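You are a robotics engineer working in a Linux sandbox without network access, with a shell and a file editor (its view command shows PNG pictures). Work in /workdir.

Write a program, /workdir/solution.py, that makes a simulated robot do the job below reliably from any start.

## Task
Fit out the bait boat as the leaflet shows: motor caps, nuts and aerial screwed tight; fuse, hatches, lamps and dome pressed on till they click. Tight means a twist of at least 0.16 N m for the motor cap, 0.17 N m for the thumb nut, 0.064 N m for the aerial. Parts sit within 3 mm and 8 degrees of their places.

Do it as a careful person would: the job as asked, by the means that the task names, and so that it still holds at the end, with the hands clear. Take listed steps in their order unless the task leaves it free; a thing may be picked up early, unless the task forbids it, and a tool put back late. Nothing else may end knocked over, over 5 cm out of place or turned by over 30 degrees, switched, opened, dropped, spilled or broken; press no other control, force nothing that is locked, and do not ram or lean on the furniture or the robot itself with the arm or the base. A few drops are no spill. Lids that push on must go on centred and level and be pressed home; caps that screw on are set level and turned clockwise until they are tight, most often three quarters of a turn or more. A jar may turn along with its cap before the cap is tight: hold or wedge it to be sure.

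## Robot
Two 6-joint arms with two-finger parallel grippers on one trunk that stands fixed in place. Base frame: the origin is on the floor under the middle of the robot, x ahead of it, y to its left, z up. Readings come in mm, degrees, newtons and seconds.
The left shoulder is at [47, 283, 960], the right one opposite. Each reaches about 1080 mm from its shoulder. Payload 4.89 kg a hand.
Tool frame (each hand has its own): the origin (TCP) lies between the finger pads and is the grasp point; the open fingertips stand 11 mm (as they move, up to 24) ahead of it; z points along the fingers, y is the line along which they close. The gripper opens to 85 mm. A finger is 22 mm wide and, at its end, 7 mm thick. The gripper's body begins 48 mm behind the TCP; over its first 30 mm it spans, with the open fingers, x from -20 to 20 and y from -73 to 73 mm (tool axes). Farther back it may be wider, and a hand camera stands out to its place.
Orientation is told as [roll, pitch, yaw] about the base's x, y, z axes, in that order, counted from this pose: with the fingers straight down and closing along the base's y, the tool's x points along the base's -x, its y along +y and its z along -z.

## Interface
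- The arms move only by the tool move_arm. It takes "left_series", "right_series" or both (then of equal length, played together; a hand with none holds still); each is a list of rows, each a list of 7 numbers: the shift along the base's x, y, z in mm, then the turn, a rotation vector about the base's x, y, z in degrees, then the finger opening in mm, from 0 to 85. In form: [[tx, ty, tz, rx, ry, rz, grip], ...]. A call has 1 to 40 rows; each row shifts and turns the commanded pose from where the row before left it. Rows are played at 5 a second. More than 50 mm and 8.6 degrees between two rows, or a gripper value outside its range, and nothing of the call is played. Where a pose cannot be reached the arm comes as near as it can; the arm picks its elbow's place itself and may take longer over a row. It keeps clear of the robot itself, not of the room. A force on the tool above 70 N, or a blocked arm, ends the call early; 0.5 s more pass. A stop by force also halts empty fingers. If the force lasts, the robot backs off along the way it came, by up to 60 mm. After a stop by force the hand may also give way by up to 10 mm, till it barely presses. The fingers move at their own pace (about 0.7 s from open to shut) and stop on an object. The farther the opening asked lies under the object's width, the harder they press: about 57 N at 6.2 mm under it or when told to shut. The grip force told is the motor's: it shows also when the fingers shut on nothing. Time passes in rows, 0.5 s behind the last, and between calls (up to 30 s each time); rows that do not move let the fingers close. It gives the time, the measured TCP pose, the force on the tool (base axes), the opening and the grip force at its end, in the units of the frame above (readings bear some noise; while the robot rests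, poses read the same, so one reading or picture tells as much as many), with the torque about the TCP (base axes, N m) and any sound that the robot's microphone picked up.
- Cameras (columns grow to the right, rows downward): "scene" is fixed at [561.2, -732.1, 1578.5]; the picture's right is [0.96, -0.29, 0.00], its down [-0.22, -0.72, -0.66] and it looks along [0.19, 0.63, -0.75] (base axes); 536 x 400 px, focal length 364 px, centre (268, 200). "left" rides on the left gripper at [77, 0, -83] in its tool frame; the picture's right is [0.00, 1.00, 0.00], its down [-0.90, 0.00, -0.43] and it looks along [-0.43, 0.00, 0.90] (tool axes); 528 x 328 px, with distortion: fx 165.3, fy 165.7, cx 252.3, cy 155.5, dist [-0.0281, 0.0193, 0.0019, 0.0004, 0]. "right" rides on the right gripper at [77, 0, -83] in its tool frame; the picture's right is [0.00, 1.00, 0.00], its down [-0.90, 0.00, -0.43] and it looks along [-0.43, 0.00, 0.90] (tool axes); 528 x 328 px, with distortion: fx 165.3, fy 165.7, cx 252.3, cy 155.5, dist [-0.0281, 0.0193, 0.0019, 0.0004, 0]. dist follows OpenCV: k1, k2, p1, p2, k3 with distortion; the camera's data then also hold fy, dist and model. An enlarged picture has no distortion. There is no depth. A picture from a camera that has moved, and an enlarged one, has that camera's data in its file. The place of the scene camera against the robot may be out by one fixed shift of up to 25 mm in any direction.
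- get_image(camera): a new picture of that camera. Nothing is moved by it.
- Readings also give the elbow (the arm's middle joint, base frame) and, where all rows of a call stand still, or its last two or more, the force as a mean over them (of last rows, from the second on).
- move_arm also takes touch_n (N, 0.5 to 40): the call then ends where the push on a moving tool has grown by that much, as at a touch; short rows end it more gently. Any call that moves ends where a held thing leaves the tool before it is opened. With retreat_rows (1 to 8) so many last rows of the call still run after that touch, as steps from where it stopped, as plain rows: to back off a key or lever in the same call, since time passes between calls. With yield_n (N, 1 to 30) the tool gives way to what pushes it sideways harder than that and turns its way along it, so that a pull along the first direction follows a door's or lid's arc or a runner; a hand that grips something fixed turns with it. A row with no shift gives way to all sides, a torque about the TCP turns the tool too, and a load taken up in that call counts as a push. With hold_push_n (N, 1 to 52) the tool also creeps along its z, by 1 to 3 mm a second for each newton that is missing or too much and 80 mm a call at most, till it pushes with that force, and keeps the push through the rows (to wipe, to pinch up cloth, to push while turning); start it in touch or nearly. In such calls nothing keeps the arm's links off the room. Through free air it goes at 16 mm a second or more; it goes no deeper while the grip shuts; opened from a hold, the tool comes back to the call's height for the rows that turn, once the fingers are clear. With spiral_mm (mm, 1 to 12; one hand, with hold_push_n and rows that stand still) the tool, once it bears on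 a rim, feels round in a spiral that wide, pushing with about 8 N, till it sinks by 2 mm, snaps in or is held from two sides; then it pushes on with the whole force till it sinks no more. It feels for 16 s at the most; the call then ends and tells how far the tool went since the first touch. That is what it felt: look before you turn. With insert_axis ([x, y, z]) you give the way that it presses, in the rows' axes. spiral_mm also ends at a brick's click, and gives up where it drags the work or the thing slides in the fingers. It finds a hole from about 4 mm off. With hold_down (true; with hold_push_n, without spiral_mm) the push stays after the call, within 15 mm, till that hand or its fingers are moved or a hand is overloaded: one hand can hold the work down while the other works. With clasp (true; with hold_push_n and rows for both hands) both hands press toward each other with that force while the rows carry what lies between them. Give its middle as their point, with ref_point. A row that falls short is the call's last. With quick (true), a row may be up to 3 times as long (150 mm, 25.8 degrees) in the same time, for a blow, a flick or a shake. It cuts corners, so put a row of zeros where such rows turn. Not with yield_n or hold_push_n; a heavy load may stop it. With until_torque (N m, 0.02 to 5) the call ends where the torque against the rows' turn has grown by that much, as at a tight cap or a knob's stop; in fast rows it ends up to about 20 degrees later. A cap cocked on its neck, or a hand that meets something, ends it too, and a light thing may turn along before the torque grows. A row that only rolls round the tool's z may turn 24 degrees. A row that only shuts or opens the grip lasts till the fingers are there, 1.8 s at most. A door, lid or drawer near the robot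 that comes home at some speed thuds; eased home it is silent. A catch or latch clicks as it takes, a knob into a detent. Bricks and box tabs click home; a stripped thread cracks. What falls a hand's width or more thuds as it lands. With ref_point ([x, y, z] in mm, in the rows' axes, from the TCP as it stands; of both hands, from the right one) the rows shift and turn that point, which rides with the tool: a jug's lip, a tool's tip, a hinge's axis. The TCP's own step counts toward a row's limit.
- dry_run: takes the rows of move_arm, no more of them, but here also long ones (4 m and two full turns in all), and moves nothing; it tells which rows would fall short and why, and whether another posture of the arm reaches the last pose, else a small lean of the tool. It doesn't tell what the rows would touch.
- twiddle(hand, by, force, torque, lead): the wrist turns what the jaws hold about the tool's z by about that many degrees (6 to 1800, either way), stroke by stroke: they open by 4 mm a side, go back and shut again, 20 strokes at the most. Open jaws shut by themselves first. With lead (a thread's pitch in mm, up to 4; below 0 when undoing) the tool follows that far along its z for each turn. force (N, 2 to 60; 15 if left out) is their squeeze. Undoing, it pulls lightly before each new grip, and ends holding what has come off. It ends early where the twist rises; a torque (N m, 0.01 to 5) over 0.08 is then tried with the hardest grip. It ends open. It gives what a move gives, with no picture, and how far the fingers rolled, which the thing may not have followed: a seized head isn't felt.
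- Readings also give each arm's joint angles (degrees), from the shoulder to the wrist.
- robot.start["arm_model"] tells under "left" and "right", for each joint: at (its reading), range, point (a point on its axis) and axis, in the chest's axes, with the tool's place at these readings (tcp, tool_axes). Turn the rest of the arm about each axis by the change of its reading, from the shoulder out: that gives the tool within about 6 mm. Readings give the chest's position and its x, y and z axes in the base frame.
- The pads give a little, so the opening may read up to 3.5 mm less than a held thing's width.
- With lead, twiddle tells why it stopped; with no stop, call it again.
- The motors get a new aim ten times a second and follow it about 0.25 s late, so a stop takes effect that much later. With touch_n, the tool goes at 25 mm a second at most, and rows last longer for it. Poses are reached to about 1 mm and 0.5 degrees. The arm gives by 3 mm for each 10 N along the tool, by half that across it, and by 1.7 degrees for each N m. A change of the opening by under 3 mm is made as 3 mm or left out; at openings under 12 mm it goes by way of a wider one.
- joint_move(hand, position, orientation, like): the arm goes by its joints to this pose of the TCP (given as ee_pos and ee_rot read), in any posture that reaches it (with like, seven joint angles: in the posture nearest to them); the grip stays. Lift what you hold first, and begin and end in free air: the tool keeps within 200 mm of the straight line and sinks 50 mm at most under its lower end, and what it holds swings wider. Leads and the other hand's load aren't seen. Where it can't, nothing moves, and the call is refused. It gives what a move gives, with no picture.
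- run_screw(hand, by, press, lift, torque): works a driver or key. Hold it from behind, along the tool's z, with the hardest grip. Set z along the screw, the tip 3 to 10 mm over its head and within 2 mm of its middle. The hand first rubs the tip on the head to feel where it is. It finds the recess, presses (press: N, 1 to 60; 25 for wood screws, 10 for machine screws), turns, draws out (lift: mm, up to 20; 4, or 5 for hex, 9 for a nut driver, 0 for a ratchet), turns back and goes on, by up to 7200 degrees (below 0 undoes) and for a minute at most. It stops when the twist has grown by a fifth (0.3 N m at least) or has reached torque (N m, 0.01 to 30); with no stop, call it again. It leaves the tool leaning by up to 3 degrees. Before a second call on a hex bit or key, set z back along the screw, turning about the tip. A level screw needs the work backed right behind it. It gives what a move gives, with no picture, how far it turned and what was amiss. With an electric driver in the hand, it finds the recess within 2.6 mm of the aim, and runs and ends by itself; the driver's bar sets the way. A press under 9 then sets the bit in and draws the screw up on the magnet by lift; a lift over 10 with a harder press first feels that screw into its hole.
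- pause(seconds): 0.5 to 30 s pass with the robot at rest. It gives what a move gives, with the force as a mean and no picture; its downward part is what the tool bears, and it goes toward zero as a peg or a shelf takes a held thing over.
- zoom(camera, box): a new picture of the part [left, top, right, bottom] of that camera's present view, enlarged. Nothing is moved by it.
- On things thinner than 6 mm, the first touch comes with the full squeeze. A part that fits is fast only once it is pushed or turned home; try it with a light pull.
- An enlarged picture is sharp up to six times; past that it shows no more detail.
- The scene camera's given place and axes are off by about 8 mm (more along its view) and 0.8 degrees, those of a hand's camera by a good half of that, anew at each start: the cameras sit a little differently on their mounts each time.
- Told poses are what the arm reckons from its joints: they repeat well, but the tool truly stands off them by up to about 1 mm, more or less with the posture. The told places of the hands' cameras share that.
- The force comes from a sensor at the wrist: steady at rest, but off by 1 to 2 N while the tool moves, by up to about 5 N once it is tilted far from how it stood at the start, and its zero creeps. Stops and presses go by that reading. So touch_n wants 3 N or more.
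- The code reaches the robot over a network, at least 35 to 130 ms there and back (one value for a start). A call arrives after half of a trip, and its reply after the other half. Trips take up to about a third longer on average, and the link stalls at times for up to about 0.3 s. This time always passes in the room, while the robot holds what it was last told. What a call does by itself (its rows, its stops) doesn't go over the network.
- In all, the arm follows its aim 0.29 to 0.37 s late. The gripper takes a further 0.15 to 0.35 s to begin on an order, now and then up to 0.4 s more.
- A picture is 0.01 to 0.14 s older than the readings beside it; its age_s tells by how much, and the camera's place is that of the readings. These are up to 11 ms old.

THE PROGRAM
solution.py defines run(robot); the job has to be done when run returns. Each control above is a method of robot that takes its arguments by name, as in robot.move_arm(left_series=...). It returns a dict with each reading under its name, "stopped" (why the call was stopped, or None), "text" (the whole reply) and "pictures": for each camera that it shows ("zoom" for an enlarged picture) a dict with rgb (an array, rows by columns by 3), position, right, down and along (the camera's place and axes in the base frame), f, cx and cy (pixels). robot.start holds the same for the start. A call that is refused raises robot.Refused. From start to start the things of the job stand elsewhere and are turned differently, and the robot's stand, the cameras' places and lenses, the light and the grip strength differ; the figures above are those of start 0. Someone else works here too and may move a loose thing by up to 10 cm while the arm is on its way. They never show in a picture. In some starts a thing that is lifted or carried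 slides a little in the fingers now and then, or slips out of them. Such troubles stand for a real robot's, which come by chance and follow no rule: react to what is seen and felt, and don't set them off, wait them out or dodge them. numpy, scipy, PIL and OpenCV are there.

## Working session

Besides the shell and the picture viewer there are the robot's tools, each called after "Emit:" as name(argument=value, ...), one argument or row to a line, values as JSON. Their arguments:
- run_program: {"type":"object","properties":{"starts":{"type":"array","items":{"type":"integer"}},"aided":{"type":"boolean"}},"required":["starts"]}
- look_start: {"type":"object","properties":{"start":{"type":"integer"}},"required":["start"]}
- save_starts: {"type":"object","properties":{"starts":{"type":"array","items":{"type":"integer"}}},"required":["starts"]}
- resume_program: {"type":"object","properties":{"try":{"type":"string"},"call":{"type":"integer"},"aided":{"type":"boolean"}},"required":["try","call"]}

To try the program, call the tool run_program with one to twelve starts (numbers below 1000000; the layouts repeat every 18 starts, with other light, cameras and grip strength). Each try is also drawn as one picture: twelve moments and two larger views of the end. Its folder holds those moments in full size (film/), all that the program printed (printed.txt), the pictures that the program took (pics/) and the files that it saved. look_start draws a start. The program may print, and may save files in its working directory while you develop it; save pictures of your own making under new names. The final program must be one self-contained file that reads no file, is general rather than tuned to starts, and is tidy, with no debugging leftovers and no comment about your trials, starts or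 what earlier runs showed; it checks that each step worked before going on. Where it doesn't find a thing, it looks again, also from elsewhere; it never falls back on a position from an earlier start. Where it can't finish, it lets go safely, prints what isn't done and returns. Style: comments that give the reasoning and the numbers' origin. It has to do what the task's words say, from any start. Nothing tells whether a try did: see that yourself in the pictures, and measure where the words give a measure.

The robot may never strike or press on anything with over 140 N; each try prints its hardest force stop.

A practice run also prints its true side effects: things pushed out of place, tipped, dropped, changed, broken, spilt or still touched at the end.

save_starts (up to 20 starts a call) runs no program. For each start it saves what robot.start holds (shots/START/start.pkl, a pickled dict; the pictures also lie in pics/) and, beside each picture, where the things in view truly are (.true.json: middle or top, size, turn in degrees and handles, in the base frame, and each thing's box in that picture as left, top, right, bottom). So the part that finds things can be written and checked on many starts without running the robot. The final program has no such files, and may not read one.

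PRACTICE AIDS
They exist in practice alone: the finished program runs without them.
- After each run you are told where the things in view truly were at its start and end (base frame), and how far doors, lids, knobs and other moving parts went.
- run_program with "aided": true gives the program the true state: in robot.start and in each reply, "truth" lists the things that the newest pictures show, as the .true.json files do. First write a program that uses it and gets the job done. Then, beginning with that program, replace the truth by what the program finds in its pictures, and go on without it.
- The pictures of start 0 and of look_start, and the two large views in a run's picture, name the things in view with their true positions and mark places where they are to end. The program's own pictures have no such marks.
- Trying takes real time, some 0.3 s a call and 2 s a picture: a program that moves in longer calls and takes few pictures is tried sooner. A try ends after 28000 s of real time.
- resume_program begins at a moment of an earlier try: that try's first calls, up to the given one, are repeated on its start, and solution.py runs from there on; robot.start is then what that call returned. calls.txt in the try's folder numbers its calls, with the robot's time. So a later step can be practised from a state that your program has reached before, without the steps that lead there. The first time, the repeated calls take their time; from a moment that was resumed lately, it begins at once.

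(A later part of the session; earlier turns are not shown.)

View /workdir/v/a.png

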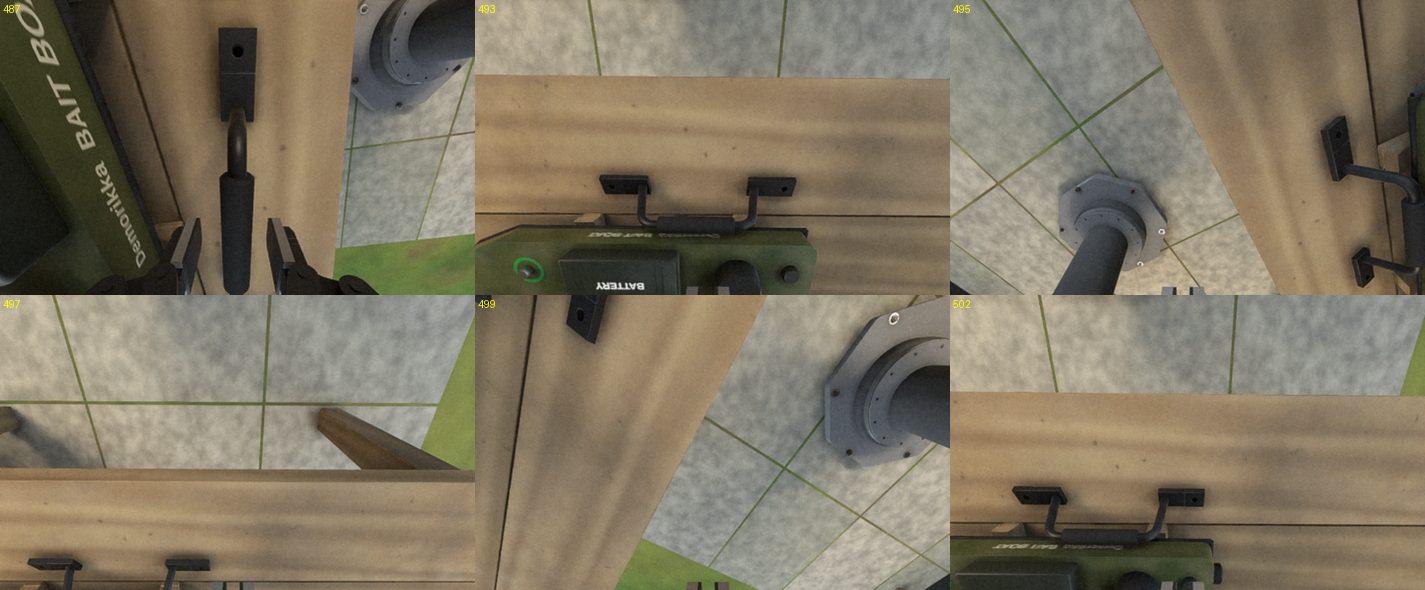

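```bash
cd /workdir && sed -n 640,1003p solution.py
```

```text
    "orange": [((-0.13, 0.46, -0.7), (0.25, 0.1, 0.25)), ((0.45, 0.2, -0.05), (0.25, 0.1, 0.15))],
    "red": [((-0.4, 0.95, 0.12), (0.3, 0.27, 0.12))],
    "green": [((-0.4, -1.05, -0.5), (0.3, 0.28, 0.16))],
    "blue": [((-0.4, -0.48, 0.76), (0.37, 0.14, 0.13))],
}
COLOUR_NAMES = list(COLOURS)


def colour_values(rgb):
    r, g, b = np.moveaxis(np.log(rgb + 10), -1, 0)  # the 10 tames the grain of dark pixels
    return np.stack([(r + g + b) / 3, r - g, b - g], -1)


def wood_colour(rgb):
    """The colour values of the brown pixels, or None if they are too few to be the bench."""
    red, green, blue = np.moveaxis(rgb, -1, 0)
    brown = (red > 1.08 * green) & (red > 1.4 * blue) & (red < 2.4 * blue)
    return np.median(colour_values(rgb[brown]), 0) if brown.mean() > 0.2 else None


def paint(view, solids, T, canvas, values, corner=(0, 0)):
    """Fill the solids' silhouettes with these values, the higher over the lower."""
    in_camera = inv(view.camera) @ T
    for i in np.argsort([apply(T, solid.points)[:, 2].max() for solid in solids], kind="stable"):
        seen = before_camera(apply(in_camera, solids[i].points))
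        if len(seen) > 2:
            shape = cv2.convexHull(np.round((view.pixels(seen) - corner) * 8).astype(np.int32))
            cv2.fillConvexPoly(canvas, shape, values[i], shift=3)


class Plan(View):
    """A picture redrawn as if its camera looked straight down, with cell mm to a pixel at a level.

    For each colour it holds evidence from -1 to 1, which is 0 where the picture shows nothing.
    """

    def __init__(self, view, middle, reach, level, cell):
        steps = np.arange(-reach, reach, cell)
        x, y = np.meshgrid(middle[0] + steps, middle[1] - steps)
        seen = apply(inv(view.camera), np.stack([x, y, np.full_like(x, level)], -1))
        pixels = view.pixels(seen).astype(np.float32)
        blur = 0.4 * cell * view.f / np.linalg.norm(view.eye - [*middle[:2], level])
        rgb = cv2.remap(cv2.GaussianBlur(view.rgb, (0, 0), blur), pixels, None, cv2.INTER_LINEAR)
        centre = np.array([view.eye[0] - x[0, 0], y[0, 0] - view.eye[1]]) / cell
        super().__init__(rgb, pose(view.eye) @ rx(180), (view.eye[2] - level) / cell, centre)
        self.cell = cell
        free = np.ones(view.rgb.shape[:2], np.float32)
        for solids, in_camera in view.in_the_way:
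            paint(view, solids, view.camera @ in_camera, free, [0] * len(solids))
        self.known = cv2.remap(free, pixels, None, cv2.INTER_NEAREST) * (seen[..., 2] > 20)
        self.in_sight = self.known.copy()
        values = colour_values(rgb) - view.wood
        likely = np.array([sum(np.exp(-0.5 * (((values - mean) / spread) ** 2).sum(-1)) for mean, spread in shades)
                           for shades in COLOURS.values()])
        rival = np.array([likely[1:].max(0)] + [likely[0]] * (len(likely) - 1))  # wood against all, all against wood
        self.colours = (2 * likely / (likely + rival + 0.02) - 1).astype(np.float32)

    def blank(self, solids, T):
        """Take what these solids cover as explained."""
        paint(self, solids, T, self.known, [0] * len(solids))

    def evidence(self, colour, window=np.s_[:, :]):
        return self.colours[COLOUR_NAMES.index(colour)][window] * self.known[window]

    def distance_to(self, mask):
        return cv2.distanceTransform(np.uint8(~mask), cv2.DIST_L2, 5) * np.float64(self.cell)

    def shows(self, kind, T):
        """The share of the thing at T that lies in the picture, with nothing known in the way."""
        pixels = self.project(apply(T, kind.skin))
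        column, row = np.clip(pixels, 0, self.size - 1).astype(int).T
        return float(np.mean(self.known[row, column] * self.inside(pixels)))

    def guesses(self, kind, rests, level, ground):
        """The best pose of the kind, with its score, at each of the largest patches of its colour."""
        blur = np.median(kind.size) / 4 / self.cell
        patches = cv2.GaussianBlur(np.maximum(self.evidence(kind.colour), 0), (0, 0), blur)
        # The floor beside the bench is grey and the grass green.  A patch counts only with ground near it, and
        # where no disc much wider than the part fits in between the ground and what is known to stand on it.
        on_ground = cv2.erode((self.evidence(ground) > 0).astype(np.uint8), np.ones((3, 3))) > 0
        radius = 25 + np.median(kind.size)
        in_the_open = self.distance_to(on_ground | (self.known < self.in_sight)) > radius
        patches *= (self.distance_to(on_ground) < radius / 2) & (self.distance_to(in_the_open) > radius)
        found = []
        for _ in range(2 * kind.count + 4):
            row, column = np.unravel_index(patches.argmax(), patches.shape)
            if patches[row, column] < 0.06:
                break
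            cv2.circle(patches, (int(column), int(row)), int(0.5 * kind.size.max() / self.cell + 2 * blur), 0, -1)
            at = self.on_level((column, row), level + kind.size.min() / 2)
            found += [max((self.match(kind, kind.resting(rest, at, level, turn), ground, 8 + 0.45 * kind.size.max())
                           for turn in kind.turns(rest)), key=first) for rest in rests]
        return found

    def match(self, kind, T, ground, slack=0):
        """How well (1 at best) the thing shows at T, shifted by up to slack mm; and the best pose.

        Its silhouette should have its colours and not the ground's, and a halo round it the ground's.
        """
        pixels = np.clip(self.project(apply(T, kind.points)), -self.size, 2 * self.size)
        corner = np.floor(pixels.min(0)).astype(int) - 5
        width, height = np.ceil(pixels.max(0)).astype(int) + 6 - corner
        n = int(slack / self.cell)
        low, high = corner - n, corner + [width, height] + n
        (x0, y0), (x1, y1) = np.clip(low, 0, self.size), np.clip(high, 0, self.size)
        labels = np.zeros((height, width), np.uint8)
        names = list(dict.fromkeys(solid.colour for solid in kind.solids))
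        paint(self, kind.solids, T, labels, [1 + names.index(solid.colour) for solid in kind.solids], corner)
        if x1 <= x0 or y1 <= y0 or not labels.any():
            return 0.0, T
        body = (labels > 0).astype(np.float32)
        halo = cv2.dilate(body, np.ones((7, 7))) - cv2.dilate(body, np.ones((3, 3)))
        coloured = {name: (labels == k + 1).astype(np.float32) for k, name in enumerate(names) if name}
        area = sum(part.sum() for part in coloured.values()) + 1e-6
        weights = {name: 0.4 * part / area for name, part in coloured.items()}
        weights[ground] = weights.get(ground, 0) + 0.35 * halo / (halo.sum() + 1e-6) - 0.25 * body / body.sum()
        score = 0
        for name, weight in weights.items():
            seen = np.zeros((high - low)[::-1], np.float32)
            seen[y0 - low[1]:y1 - low[1], x0 - low[0]:x1 - low[0]] = self.evidence(name, np.s_[y0:y1, x0:x1])
            score = score + cv2.matchTemplate(seen, weight.astype(np.float32), cv2.TM_CCORR)
        row, column = np.unravel_index(score.argmax(), score.shape)
        scale = (self.eye[2] - apply(T, kind.middle)[2]) / self.f
        return float(score.max()), shifted(T, [scale * (column - n), scale * (n - row), 0])


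def support(plans, kind, T, ground):
    """The thing's score at T over all the plans that show some of it."""
    showing = [(plan, share) for plan in plans if (share := plan.shows(kind, T)) > 0.3]
    return sum(plan.match(kind, T, ground, 3)[0] for plan, _ in showing) / max(1, sum(share for _, share in showing))


def guess_hull(view, middle, level):
    """The hull's rough pose, with its score."""
    plan = Plan(view, middle, 550, level, 5)
    return max((plan.match(HULL, pose((*middle[:2], level), (0, 0, turn)), "wood", 300)
                for turn in range(0, 360, 5)), key=first)


def guess_leaflet(views, hull, level):
    """The pose behind the hull at which the sheet is bright in the views, and the bench round it is not."""
    across, up = (g.ravel() for g in np.meshgrid(np.linspace(-200, 200, 11), (12, 60, 150, 250)))
    sheet = apply(ry(30), np.c_[0 * up, across, up])
    beside = apply(ry(30), [(0, y, z) for y in (-227, 227) for z in (15, 40, 70, 100, 150, 200)])
    points = np.vstack([sheet, beside, [(-15, y, 0) for y in np.linspace(-200, 200, 22)]])
    signs = np.where(np.arange(len(points)) < len(sheet), 1, -1)
    poses = np.array([pose((hull[0, 3] + x, hull[1, 3] + y, level), (0, 0, turn))
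                      for x in range(130, 480, 10) for y in range(-300, 301, 15) for turn in range(-30, 31, 3)])
    spots = carried(poses, points)
    score = 0
    for view in views:
        values = colour_values(view.rgb) - view.wood
        paper = ((values[..., 0] > 0.2) & (values[..., 2] > 0.12)).astype(np.float32)
        paper = cv2.morphologyEx(paper, cv2.MORPH_CLOSE, np.ones((15, 15))) * 2 - 1
        pixels = view.project(spots)
        column, row = np.moveaxis(np.clip(pixels, 0, view.size - 1).astype(int), -1, 0)
        score = score + (paper[row, column] * view.inside(pixels)) @ signs
    return poses[score.argmax()]


def nudged(T, about, x):
    """T, turned about a point by the rotation vector x[3:] and shifted by x[:3], in base axes."""
    return pose(about + x[:3], x[3:]) @ pose(-about) @ T


class Bench:
    """What is known to lie on the bench and on the hull."""

    def __init__(self, hull):
        self.hull = Thing(HULL, hull)
        self.hull_seen = True
        self.things = [self.hull]
        self.level = hull[2, 3] - DECK_HEIGHT
        self.extent = np.zeros((0, 2))  # points on which things have stood
        self.last_up = {}  # for each kind: which way was up in its own frame when it last left the fingers
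        self.shunned = []  # (hand, tool pose) where the present step has gone wrong

    def loose(self, kind):
        return [thing for thing in self.things if thing.kind is kind and thing.seat is None]

    def missing(self, kind):
        return kind.count - sum(thing.kind is kind for thing in self.things)

    def is_aboard(self, point):
        return (np.abs(apply(inv(self.hull.pose), point) - HULL.middle) < HULL.size / 2 + 10)[:2].all()

    def forget(self, thing):
        self.things.remove(thing)

    def move_hull(self, T):
        self.hull.pose = T
        for thing in self.things:
            if thing.seat is not None:
                thing.pose = T @ thing.seat

    def settle(self, views, kind, T, spread, itself=None, method=seek):
        """Lay the kind's outline on the views' edges.  Returns its pose and the share that lies on them."""
        middle = apply(T, kind.middle)
        near = [thing for thing in self.things if thing is not itself
                and np.linalg.norm(thing.middle - middle) < 80 + (thing.kind.size.max() + kind.size.max()) / 2]
        views = [view for view in views if view.inside(view.project(apply(T, kind.skin))).any()]
        screens = [view.in_the_way + [(thing.kind.solids, inv(view.camera) @ thing.pose) for thing in near]
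                   for view in views]
        x, share = method(lambda x: [(view, kind.solids, inv(view.camera) @ nudged(T, middle, x), hiding)
                                     for view, hiding in zip(views, screens)], spread)
        return nudged(T, middle, x), share

    def locate_hull(self, views, spread=(4, 4, 1, 0.3, 0.3, 1.5)):
        """The hull lies loose in its chocks, so it is measured anew before each use, with what is fast on it."""
        hull = pose((*self.hull.pose[:2, 3], self.level + DECK_HEIGHT), (0, 0, heading(self.hull.pose[:3, 0])))
        aboard = [thing for thing in self.things if thing.seat is not None]

        def scene(x):
            items = []
            for view in views:
                T = inv(view.camera) @ hull @ pose(x[:3], x[3:])
                screens = [*view.in_the_way, (HULL.solids, T)]
                screens += [(thing.kind.solids, T @ thing.seat) for thing in aboard]
                items += [(view, HULL.solids, T, screens)]
                items += [(view, thing.kind.solids, T @ thing.seat, screens) for thing in aboard if thing.fast]
            return items

        x, share = seek(scene, spread)
        self.hull_seen = share > 0.55
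        if self.hull_seen:
            self.move_hull(hull @ pose(x[:3], x[3:]))
        return self.hull_seen

    def review(self, view, wanted=None):
        """Correct the places of the loose things that the view shows well, and forget those that are gone."""
        plan = self.plans([view], self.level, but=self.things)[0]
        for thing in [thing for thing in self.things if thing.kind in KIT and thing.seat is None]:
            kind = thing.kind
            if thing is not wanted and self.unhidden(view.eye, thing) * plan.shows(kind, thing.pose) < 0.85:
                continue
            spread = (4, 4, 0, 0, 0, 0 if kind.is_round and abs(thing.pose[2, 2]) > 0.9 else 5)
            T, share = self.settle([view], kind, thing.pose, spread, thing)
            if share < 0.8:  # shifted along itself, a long thing still fits with its sides; its colour tells
                guess = plan.match(kind, thing.pose, "wood", 25)[1]
                T, share = max((T, share), self.settle([view], kind, guess, spread, thing), key=lambda found: found[1])
            score = support([plan], kind, T, "wood")
            if share > (0.55 if thing is wanted else 0.7):
                thing.pose = T
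            elif thing is wanted or score < 0.1:
                self.forget(thing)

    def unhidden(self, eye, thing):
        """The share of the thing's upper half that no other thing hides from the eye."""
        points = apply(thing.pose, thing.kind.skin)
        points = points[points[:, 2] >= thing.middle[2] + (0 if thing.seat is None else 0.3 * thing.kind.size[2])][::3]
        hidden = np.zeros(len(points), bool)
        for other in self.things:
            for solid in other.kind.solids if other is not thing else ():
                hidden |= solid.hides(apply(inv(other.pose), eye), apply(inv(other.pose), points))
        return 1 - hidden.mean()

    def plans(self, views, level, but=()):
        plans = [Plan(view, view.on_level(view.size / 2, level), 1.2 * (view.eye[2] - level), level + 12,
                      np.clip((view.eye[2] - level) / 165, 1.2, 2.5)) for view in views]
        for plan, thing in itertools.product(plans, self.things):
            if thing not in but:
                plan.blank(thing.kind.solids, thing.pose)
        return plans

    def has_moved(self, view, thing):
        """Whether the thing's colour shows clearly better a good way off its pose."""
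        plan = self.plans([view], self.level, but=[thing])[0]
        here, there = (plan.match(thing.kind, thing.pose, "wood", slack)[0] for slack in (6, 70))
        return there > here + 0.1

    def lying_level(self, views, kind, guesses):
        """The guesses that differ, laid on the views' edges: (pose, share)."""
        tried = []
        for _, T in guesses:
            if not any(np.abs(T - other)[:3, 3].max() < 5 and T[2, :3] @ other[2, :3] > 0.9 for other, _ in tried):
                tried.append(self.settle(views, kind, T, (4, 4, 0, 0, 0, 8), method=fit))
        return tried

    def lying_askew(self, views, plans, kind, near, ground):
        """The like for a thing that may be propped on another, which takes views from several sides."""
        def placed(T, slack):
            """T with its score, shifted to where the rays through its best matches meet, but not into the bench."""
            middle, weights, pulls = apply(T, kind.middle), 0.01 * np.eye(3), np.zeros(3)
            for plan in plans:
                score, matched = plan.match(kind, T, ground, slack)
                ray = unit(apply(matched, kind.middle) - plan.eye)
                across = max(score, 0) * (np.eye(3) - np.outer(ray, ray))
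                weights, pulls = weights + across, pulls + across @ (plan.eye - middle)
            T = shifted(T, np.linalg.solve(weights, pulls))
            T = shifted(T, max(self.level - apply(T, kind.points)[:, 2].min(), 0) * UP)
            return sum(plan.match(kind, T, ground, 2)[0] for plan in plans), T

        chance = np.random.default_rng(0)
        guesses = [placed(pose(near, turn) @ pose(-kind.middle), 15 + 0.3 * kind.size.max())
                   for turn in Rotation.random(400, chance).as_rotvec(degrees=True)]
        for count, scatter in ((12, 12), (4, 6)):
            guesses = [max((placed(nudged(T, apply(T, kind.middle), np.r_[0, 0, 0, turn]), 8)
                            for turn in chance.normal(0, scatter, (12, 3))), key=first)
                       for _, T in sorted(guesses, key=first)[-count:]]
        tried = [self.settle(views, kind, T @ over, (2, 2, 3, 5, 5, 5))
                 for _, T in guesses for over in (UPRIGHT, kind.turned_over)]
        return [(T, 0.88 * share) for T, share in tried]  # a discount for their greater freedom

    def adopt(self, plans, kind, tried, ground, least):
        """Add the best of these poses while one of the kind is missing, down to that rating."""
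        # Most parts have the same outline upside down; they are likelier to lie as they last did.
        up = self.last_up.get(kind, kind.rests[0][2, :3])
        while self.missing(kind) > 0:
            rated = [(support(plans, kind, T, ground) * share ** 2 * (0.75 + 0.25 * T[2, :3] @ up), share, T)
                     for T, share in tried if share > 0.6]
            if not rated or max(rated, key=first)[0] < least:
                break
            thing = Thing(kind, max(rated, key=first)[2])
            self.things.append(thing)
            tried = [(T, share) for T, share in tried if np.linalg.norm(apply(T, kind.middle) - thing.middle) > 20]
            for plan in plans:
                plan.blank(kind.solids, thing.pose)

    def find_aerial_on_block(self, views):
        """It stands 25 mm from the middle of the block, toward either end."""
        for stand in self.loose(BLOCK):
            T, share = max((self.settle(views, AERIAL, stand.pose @ pose((x, 0, 16)), (3, 3, 0, 0, 0, 0))
                            for x in (-25, 25)), key=lambda found: found[1])
            if share > 0.55:
                self.things.append(Thing(AERIAL, T))

    def surfaces(self, views, fallen):
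        """The plans, level and colour of the bench; and of the deck, if something has fallen and is missing still."""
        yield self.plans(views, self.level), self.level, "wood"
        if fallen and any(map(self.missing, KIT)):
            plans = self.plans(views, self.hull.pose[2, 3], but=[self.hull])
            for plan in plans:
                plan.blank(DECK_FITTINGS, self.hull.pose)
            yield plans, self.hull.pose[2, 3], "olive"

    def search(self, views, fallen, closely=False):
        """Look through the views for all that is missing.  What has fallen may lie any way, so it must show very
        well; otherwise its likeliest places are returned, to be looked at closely from several sides."""
        doubts = []
        for plans, level, ground in self.surfaces(views, fallen):
            for kind in KIT:
                if kind is AERIAL and self.missing(kind):
                    self.find_aerial_on_block(views)
                if not self.missing(kind):
                    continue
                rests = kind.rests if fallen else kind.rests[:1]
                guesses = [(score, T) for plan in plans for score, T in plan.guesses(kind, rests, level, ground)
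                           if score > 0.15 and (level == self.level or self.is_aboard(apply(T, kind.middle)))]
                guesses = sorted(guesses, key=first, reverse=True)[:8 * kind.count + 4 * len(rests)]
                tried = self.lying_level(views, kind, guesses)
                self.adopt(plans, kind, tried, ground, 0.45 if fallen else 0.1)
                if guesses and fallen and self.missing(kind):
                    near = apply(guesses[0][1], kind.middle)
                    doubts.append((guesses[0][0], near))
                    if closely:
                        self.adopt(plans, kind, tried + self.lying_askew(views, plans, kind, near, ground), ground, 0.2)
                        self.adopt(plans, kind, tried, ground, 0.1)
        points = np.vstack([apply(thing.pose, thing.kind.points) for thing in self.things])
        self.extent = np.vstack([self.extent, points[points[:, 2] < self.level + 10, :2]])
        return [near for _, near in sorted(doubts, key=first, reverse=True)]


# ----------------------------------------------------------------------------------------------
# Planning: where the hand has room, how to take a part, and by which way it gets to its seat.
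```

```bash
cd /workdir && sed -n 1685,1960p solution.py; cat pv.py
```

```text
            hand.place_camera(view)

    def survey(self):
        for self.hand in reversed(self.hands.values()):
            self.hand.rise(max(self.lowest + 40 - self.hand.aim[2, 3], 0))
            if self.hand.name != "left":
                self.travel(self.hand.park)
        self.find_hull()
        bench, views = self.bench, []
        for name in sorted(SIDE, key=lambda name: name != self.hand.name):
            hand = self.use(name)
            own = self.views(BENCH_VIEWS[:1])
            pads = hand.picture(AT_PADS)
            own += self.views(HULL_VIEWS + BENCH_VIEWS[1:])
            self.calibrate(own, pads)
            views += own
        guess = guess_leaflet(views, bench.hull.pose, bench.level)
        bench.things.append(Thing(LEAFLET, bench.settle(views, LEAFLET, guess, (10, 10, 0, 0, 0, 3), method=fit)[0]))
        self.lowest = bench.level + 90
        bench.search(views, fallen=False)
        self.look_for(KIT, bench.hull.pose[:3, 3], fallen=False)

    def look_for(self, kinds, near, fallen, turn=0):
        """Look from place to place, the nearest first, till none of these kinds is missing."""
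        bench = self.bench
        hull = bench.hull.pose[:3, 3] * (1, 1, 0) + bench.level * UP
        spots = [hull + (x, y, 0) for x in (-170, 170) for y in (-470, -160, 160, 470)]
        spots.sort(key=lambda spot: np.linalg.norm(spot - near) + 400 * (spot[1] * SIDE[self.hand.name] < 0))
        for spot in ([near * (1, 1, 0) + bench.level * UP] if fallen else []) + spots:
            if not any(bench.missing(kind) for kind in kinds):
                return
            if abs(spot[1]) > 250:
                self.use("left" if spot[1] > 0 else "right")
            view = self.view(spot, 330, turn + (0 if spot[0] < hull[0] else 180), 8)
            if view:
                bench.review(view)
                for doubt in bench.search([view], fallen):
                    if any(bench.missing(kind) for kind in kinds):
                        more = [self.view(doubt, 250, turn + yaw, 22) for yaw in (-120, 0, 120)]
                        bench.search([view, *filter(None, more)], fallen, closely=True)
        self.sought = [kind for kind in self.sought if not bench.missing(kind)]

    def look_at(self, thing, tool):
        """Open the hand over the tool pose, or near there where the camera has a free view from above."""
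        hand, relief = self.hand, Relief(self.bench)
        hand.asked = 85

        def choices():
            yield shifted(tool, 65 * UP)
            for turn in (0, 60, -60, 120, -120, 180):
                yield viewpoint(hand.name, thing.middle, 190, heading(-tool[:3, 0]) + turn, 15)

        best = (np.inf, hand.aim)
        for look in choices():
            if look is not None and Posture(hand.name, look[None]).reaches(0)[0]:
                look = self.raised(look, relief)
                eye = (look @ CAMERA_IN_TOOL)[:3, 3]
                flaw = 1 - self.bench.unhidden(eye, thing) + (lean(unit(eye - thing.middle)) > 42)
                best = min(best, (flaw, look), key=first)
                if flaw < 0.1:
                    break
        self.travel(best[1])
        return hand.picture(hand.box_round(apply(thing.pose, thing.kind.points), 45))

    def locate_hull(self, views):
        if not self.bench.locate_hull(views):
            raise Trouble("the hull isn't where it was seen")


# ----------------------------------------------------------------------------------------------
# Fitting the parts.
# ----------------------------------------------------------------------------------------------
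TIPPING = 130  # a hard push ahead of this X is too far beyond the front chock, and lifts the stern
STERN = (-137, 0, 0)  # bare deck between the aft stud and the white lamp's post


class Fitter(Lookout):
    def __init__(self, robot):
        super().__init__(robot)
        self.dropped = set()  # the kinds of which one has fallen, and so may lie the other way up

    def fit_part(self, steps):
        """The first of these steps of the leaflet.  After any trouble it goes on from what is seen then."""
        kind, seat = steps[0][0], pose(steps[0][1])
        thing, troubled = None, False
        self.bench.shunned = []
        for attempt in range(14):
            try:
                if troubled:
                    self.recover(seat)
                    troubled = False
                if kind in (MOTOR, BATTERY) and thing is None and attempt < 3:
                    self.clear_the_sides(steps)
                if thing is None or thing.seat is None:
                    thing, move = self.choose(kind, seat)
                    self.make(move, thing, seat)
                if thing.seat is not None:
                    return self.fasten(thing)
            except Trouble as trouble:
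                print(f"{kind.name}: {trouble}")
                self.bench.shunned.append((self.hand.name, self.goal))
                troubled = True
        raise Impasse(f"the {kind.name} could not be fitted")

    def make(self, move, thing, seat):
        if move.bite is None:
            self.slide(thing, move)
        elif not self.pick(thing, move, seat):
            thing.seat, thing.fast = seat, thing.kind.clicks
        elif move.to_seat:
            self.place(thing, inv(self.bench.hull.pose) @ move.target)
        else:
            self.set_down(move.target)

    def clear_the_sides(self, steps):
        """Motor caps and hatches raise the hull's sides, so what they would hem in is moved away first."""
        for k, (kind, at) in enumerate(steps):
            for thing in self.bench.loose(kind):
                for _ in range(3):
                    if thing not in self.bench.things or not (move := way_out(self.bench, thing, pose(at), steps[:k])):
                        break
                    self.make(move, thing, pose(at))

    def choose(self, kind, seat):
        bench = self.bench
        for turn in (0, 60, -60):
            if not bench.loose(kind):
                self.look_for([kind], bench.hull.pose[:3, 3], True, turn)
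        if not bench.loose(kind):
            raise Impasse(f"the {kind.name} is nowhere to be seen")
        # One that was set on this seat, but badly, is in the way of any other.
        things = [thing for thing in bench.loose(kind) if self.is_at(thing, seat, 40)] or bench.loose(kind)
        moves = [(thing, Planner(bench, thing, seat).best(self.hand.name)) for thing in things]
        moves = [(thing, move) for thing, move in moves if move]
        if not moves:
            view = self.view(things[0].middle, 260, 75 * len(bench.shunned), 8)
            if view:
                bench.review(view, things[0])
            raise Trouble("no grip reaches it")
        thing, move = min(moves, key=lambda pair: pair[1].cost + (pair[1].hand != self.hand.name))
        return thing, move

    def is_at(self, thing, seat, within):
        return np.linalg.norm(apply(self.bench.hull.pose @ seat, thing.kind.middle) - thing.middle) < within

    def recover(self, seat):
        """Get the fingers free and clear, and find again whatever is lost."""
        hand, bench, thing = self.hand, self.bench, self.carried
        try:
            if hand.load:
                self.set_down(thing.pose)
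        except Trouble:
            if hand.load:  # the way back is blocked, so the next attempt takes it elsewhere
                bench.shunned.append((hand.name, self.goal))
                thing.pose = Planner(bench, thing, seat).other_spot(hand.name, Bite(inv(hand.held), hand.width, 0))
                raise
        near, fell, self.carried = hand.pose[:3, 3], self.carried is not None, None
        if fell:
            bench.forget(thing)
            bench.last_up[thing.kind] = (hand.pose @ hand.held)[2, :3]
            self.dropped.add(thing.kind)
        hand.grip(hand.opening + 6)
        if near[2] < bench.level + 260:
            hand.rise(50)
        if not bench.hull_seen:
            view = self.find_hull()
            bench.locate_hull([view], (10, 10, 1, 0.3, 0.3, 3))
            bench.review(view)
        home = shifted(bench.hull.pose @ seat, thing.kind.proud * UP) if fell else None
        if fell and np.linalg.norm(near[:2] - home[:2, 3]) < 60:  # it may have fallen onto its seat
            views = [view for yaw in (-90, 0) if (view := self.view(home[:3, 3], 240, yaw * SIDE[hand.name], 15))]
            T, share = bench.settle(views, thing.kind, home, (2, 2, 3, 4, 4, 0 if thing.kind.is_round else 3))
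            if share > 0.75:
                bench.things.append(Thing(thing.kind, shifted(home, (T - home)[:3, 3])))
        self.look_for(self.sought, near, fallen=True)

    def come_down(self, tool, width, thing):
        """Lower the open fingers round the thing, as wide as there is room for, ready to stop at a touch."""
        hand = self.hand
        opening = (Relief(self.bench, but=thing).widest(hand.name, tool, width, (24, 16, 9, 5))
                   or Relief(self.bench, but=thing, snug=True).widest(hand.name, tool, width, [5]))
        if opening is None:
            raise Trouble("the fingers have no room there")
        hand.grip(opening)
        over = self.raised(tool, Relief(self.bench))
        self.travel(over)
        hand.feel_down(tool, over[2, 3] - tool[2, 3], 0, 6)
        if hand.height_over(tool) > 3:
            raise Trouble("the fingers met something on their way down")
        hand.aim = hand.pose
        hand.play([tool])

    def approach(self, thing, move):
        """Look at the thing from close by.  Returns the move's tool pose, corrected by what is seen."""
        self.use(move.hand)
        before = thing.pose
        self.bench.review(self.look_at(thing, move.pick), thing)
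        if thing not in self.bench.things:
            raise Trouble("it isn't where it was seen")
        return thing.pose @ inv(before) @ move.pick

    def slide(self, thing, move):
        """Draw the thing along under the shut fingertips, which hold better on it than it does on the bench."""
        tool, hand = self.approach(thing, move), self.hand
        if Relief(self.bench, but=thing, snug=True).room(hand.name, tool[None], 0)[0] < -3:
            raise Trouble("the fingers have no room there")
        if not -5.5 < self.touch_down(tool) < 4:
            raise Trouble("the fingertips didn't come onto its top")
        # Aimed 2.5 mm into its top, the springy arm bears on it with about 5 N.
        start, way = shifted(hand.pose, -2.5 * UP), (move.target - thing.pose)[:3, 3]
        hand.play([start] * 2)
        hand.go(shifted(start, way), 8, touch_n=18)
        thing.pose = shifted(thing.pose, (hand.pose - start)[:3, 3] * (1, 1, 0))
        hand.rise(45)
        self.approach(thing, move._replace(pick=shifted(hand.aim, -45 * UP)))

    def pick(self, thing, move, seat):
        """Take the thing.  Returns False if it stands on the seat and withstands a light pull."""
        self.come_down(self.approach(thing, move), move.bite.width, thing)
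        hand = self.hand
        # Moved meanwhile along itself, a long thing would still be between the pads, but by its end.
        is_long = np.ptp(apply(inv(move.bite.tool), thing.kind.points)[:, 0]) > 60
        if is_long and len(self.bench.shunned) < 3 and self.bench.has_moved(hand.picture(WIDE), thing):
            self.bench.forget(thing)
            raise Trouble("it isn't where it was seen")
        hand.grip(0)
        if not -4.5 < hand.opening - move.bite.width < 2.5 + 3 * (move.bite.cost >= 5):
            hand.grip(max(hand.opening, move.bite.width) + 9)
            raise Trouble("the fingers didn't close on it as they should")
        self.carried = thing
        hand.load, hand.width = thing.kind, hand.opening
        # The pads square and centre it, but along them it stays where it lay.
        missed = (inv(hand.pose) @ thing.pose - inv(move.bite.tool))[:3, 3]
        hand.taken = hand.held = shifted(inv(move.bite.tool), missed * (1, 0, 1))
        thing.pose = hand.pose @ hand.taken  # with a round part's turn, so it can be put back from the same side
        if (thing.kind.clicks or thing.kind.tight) and self.is_at(thing, seat, 8):
            if not hand.go(shifted(hand.aim, 12 * UP), 3, touch_n=8):
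                hand.push(2)
                self.release()
                return False
        return True

    def gauge_load(self, views):
        """Measure how the part lies in the fingers.  Mostly it is where it was taken, but it may have slid
        along the pads or turned between them.  Returns the share of its outline that is seen there."""
        hand = self.hand
        middle = apply(hand.taken, hand.load.middle)

        def scene(x):
            held = nudged(hand.taken, middle, x)
            return [(view, hand.load.solids, inv(view.camera) @ view.tool @ held, view.in_the_way[:1])
                    for view in views]

        best, share = None, -1
        for spread in [(0.7, 0.6, 0.7, 0.4, 0.7, 0.4), (3, 0.6, 4, 1, 5, 1), (9, 0.6, 7, 1, 12, 1)]:
            x, good = seek(scene, spread)
            if good > share + 0.09:
                best, share = x, max(good, 0.5)
            if share > 0.82:
                break
        hand.held = nudged(hand.taken, middle, best)
        for view in views:
            hand.place_camera(view)
        return share

    def turn_over(self):
        """Take it that the load has been the other way up all along."""
        hand, thing = self.hand, self.carried
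        thing.pose, hand.taken, hand.held = (T @ hand.load.turned_over for T in (thing.pose, hand.taken, hand.held))

    def look_at_load(self, target):
        """A wide picture, and a close one of the load's end near the camera with the place where it is to go."""
        hand = self.hand
        ahead = apply(hand.held, hand.load.points)[:, 0]
        near_end = hand.load.points[ahead > ahead.max() - 110]
        box = hand.box_round(np.vstack([apply(hand.pose @ hand.held, near_end), apply(target, near_end)]), 25)
exec(open('/workdir/dev.py').read())
import json
def pview(run,n,mount=np.eye(4),opening=85,wood=None):
    b=f'/workdir/runs/{run}/pics/{n:03d}_zoom'; d=json.load(open(b+'.json')); rgb=np.array(Image.open(b+'.png').convert('RGB')).astype(np.float32)
    v=View(rgb,None,d['f'],np.array([d['cx'],d['cy']])-.5); v.told=pose(d['position']); v.told[:3,:3]=Rotation.from_matrix(np.c_[d['right'],d['down'],d['along']]).as_matrix()
    v.tool=v.told@inv(CAMERA_IN_TOOL); v.opening=opening; w=wood_colour(rgb); v.wood=wood if w is None else w
    v.camera=v.told@mount; v.in_the_way=[(fingers_as_seen(opening),inv(v.camera)@v.tool)]
    return v
def calib(run,ns,pads,hull):
    class H: pass
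    lk=Lookout.__new__(Lookout); lk.bench=Bench(hull); h=Hand.__new__(Hand); h.name='right'; h.load=None; lk.hand=h
    vs=[pview(run,n) for n in ns]; lk.calibrate(vs,pview(run,pads)); return lk.bench,h.mount,vs
```

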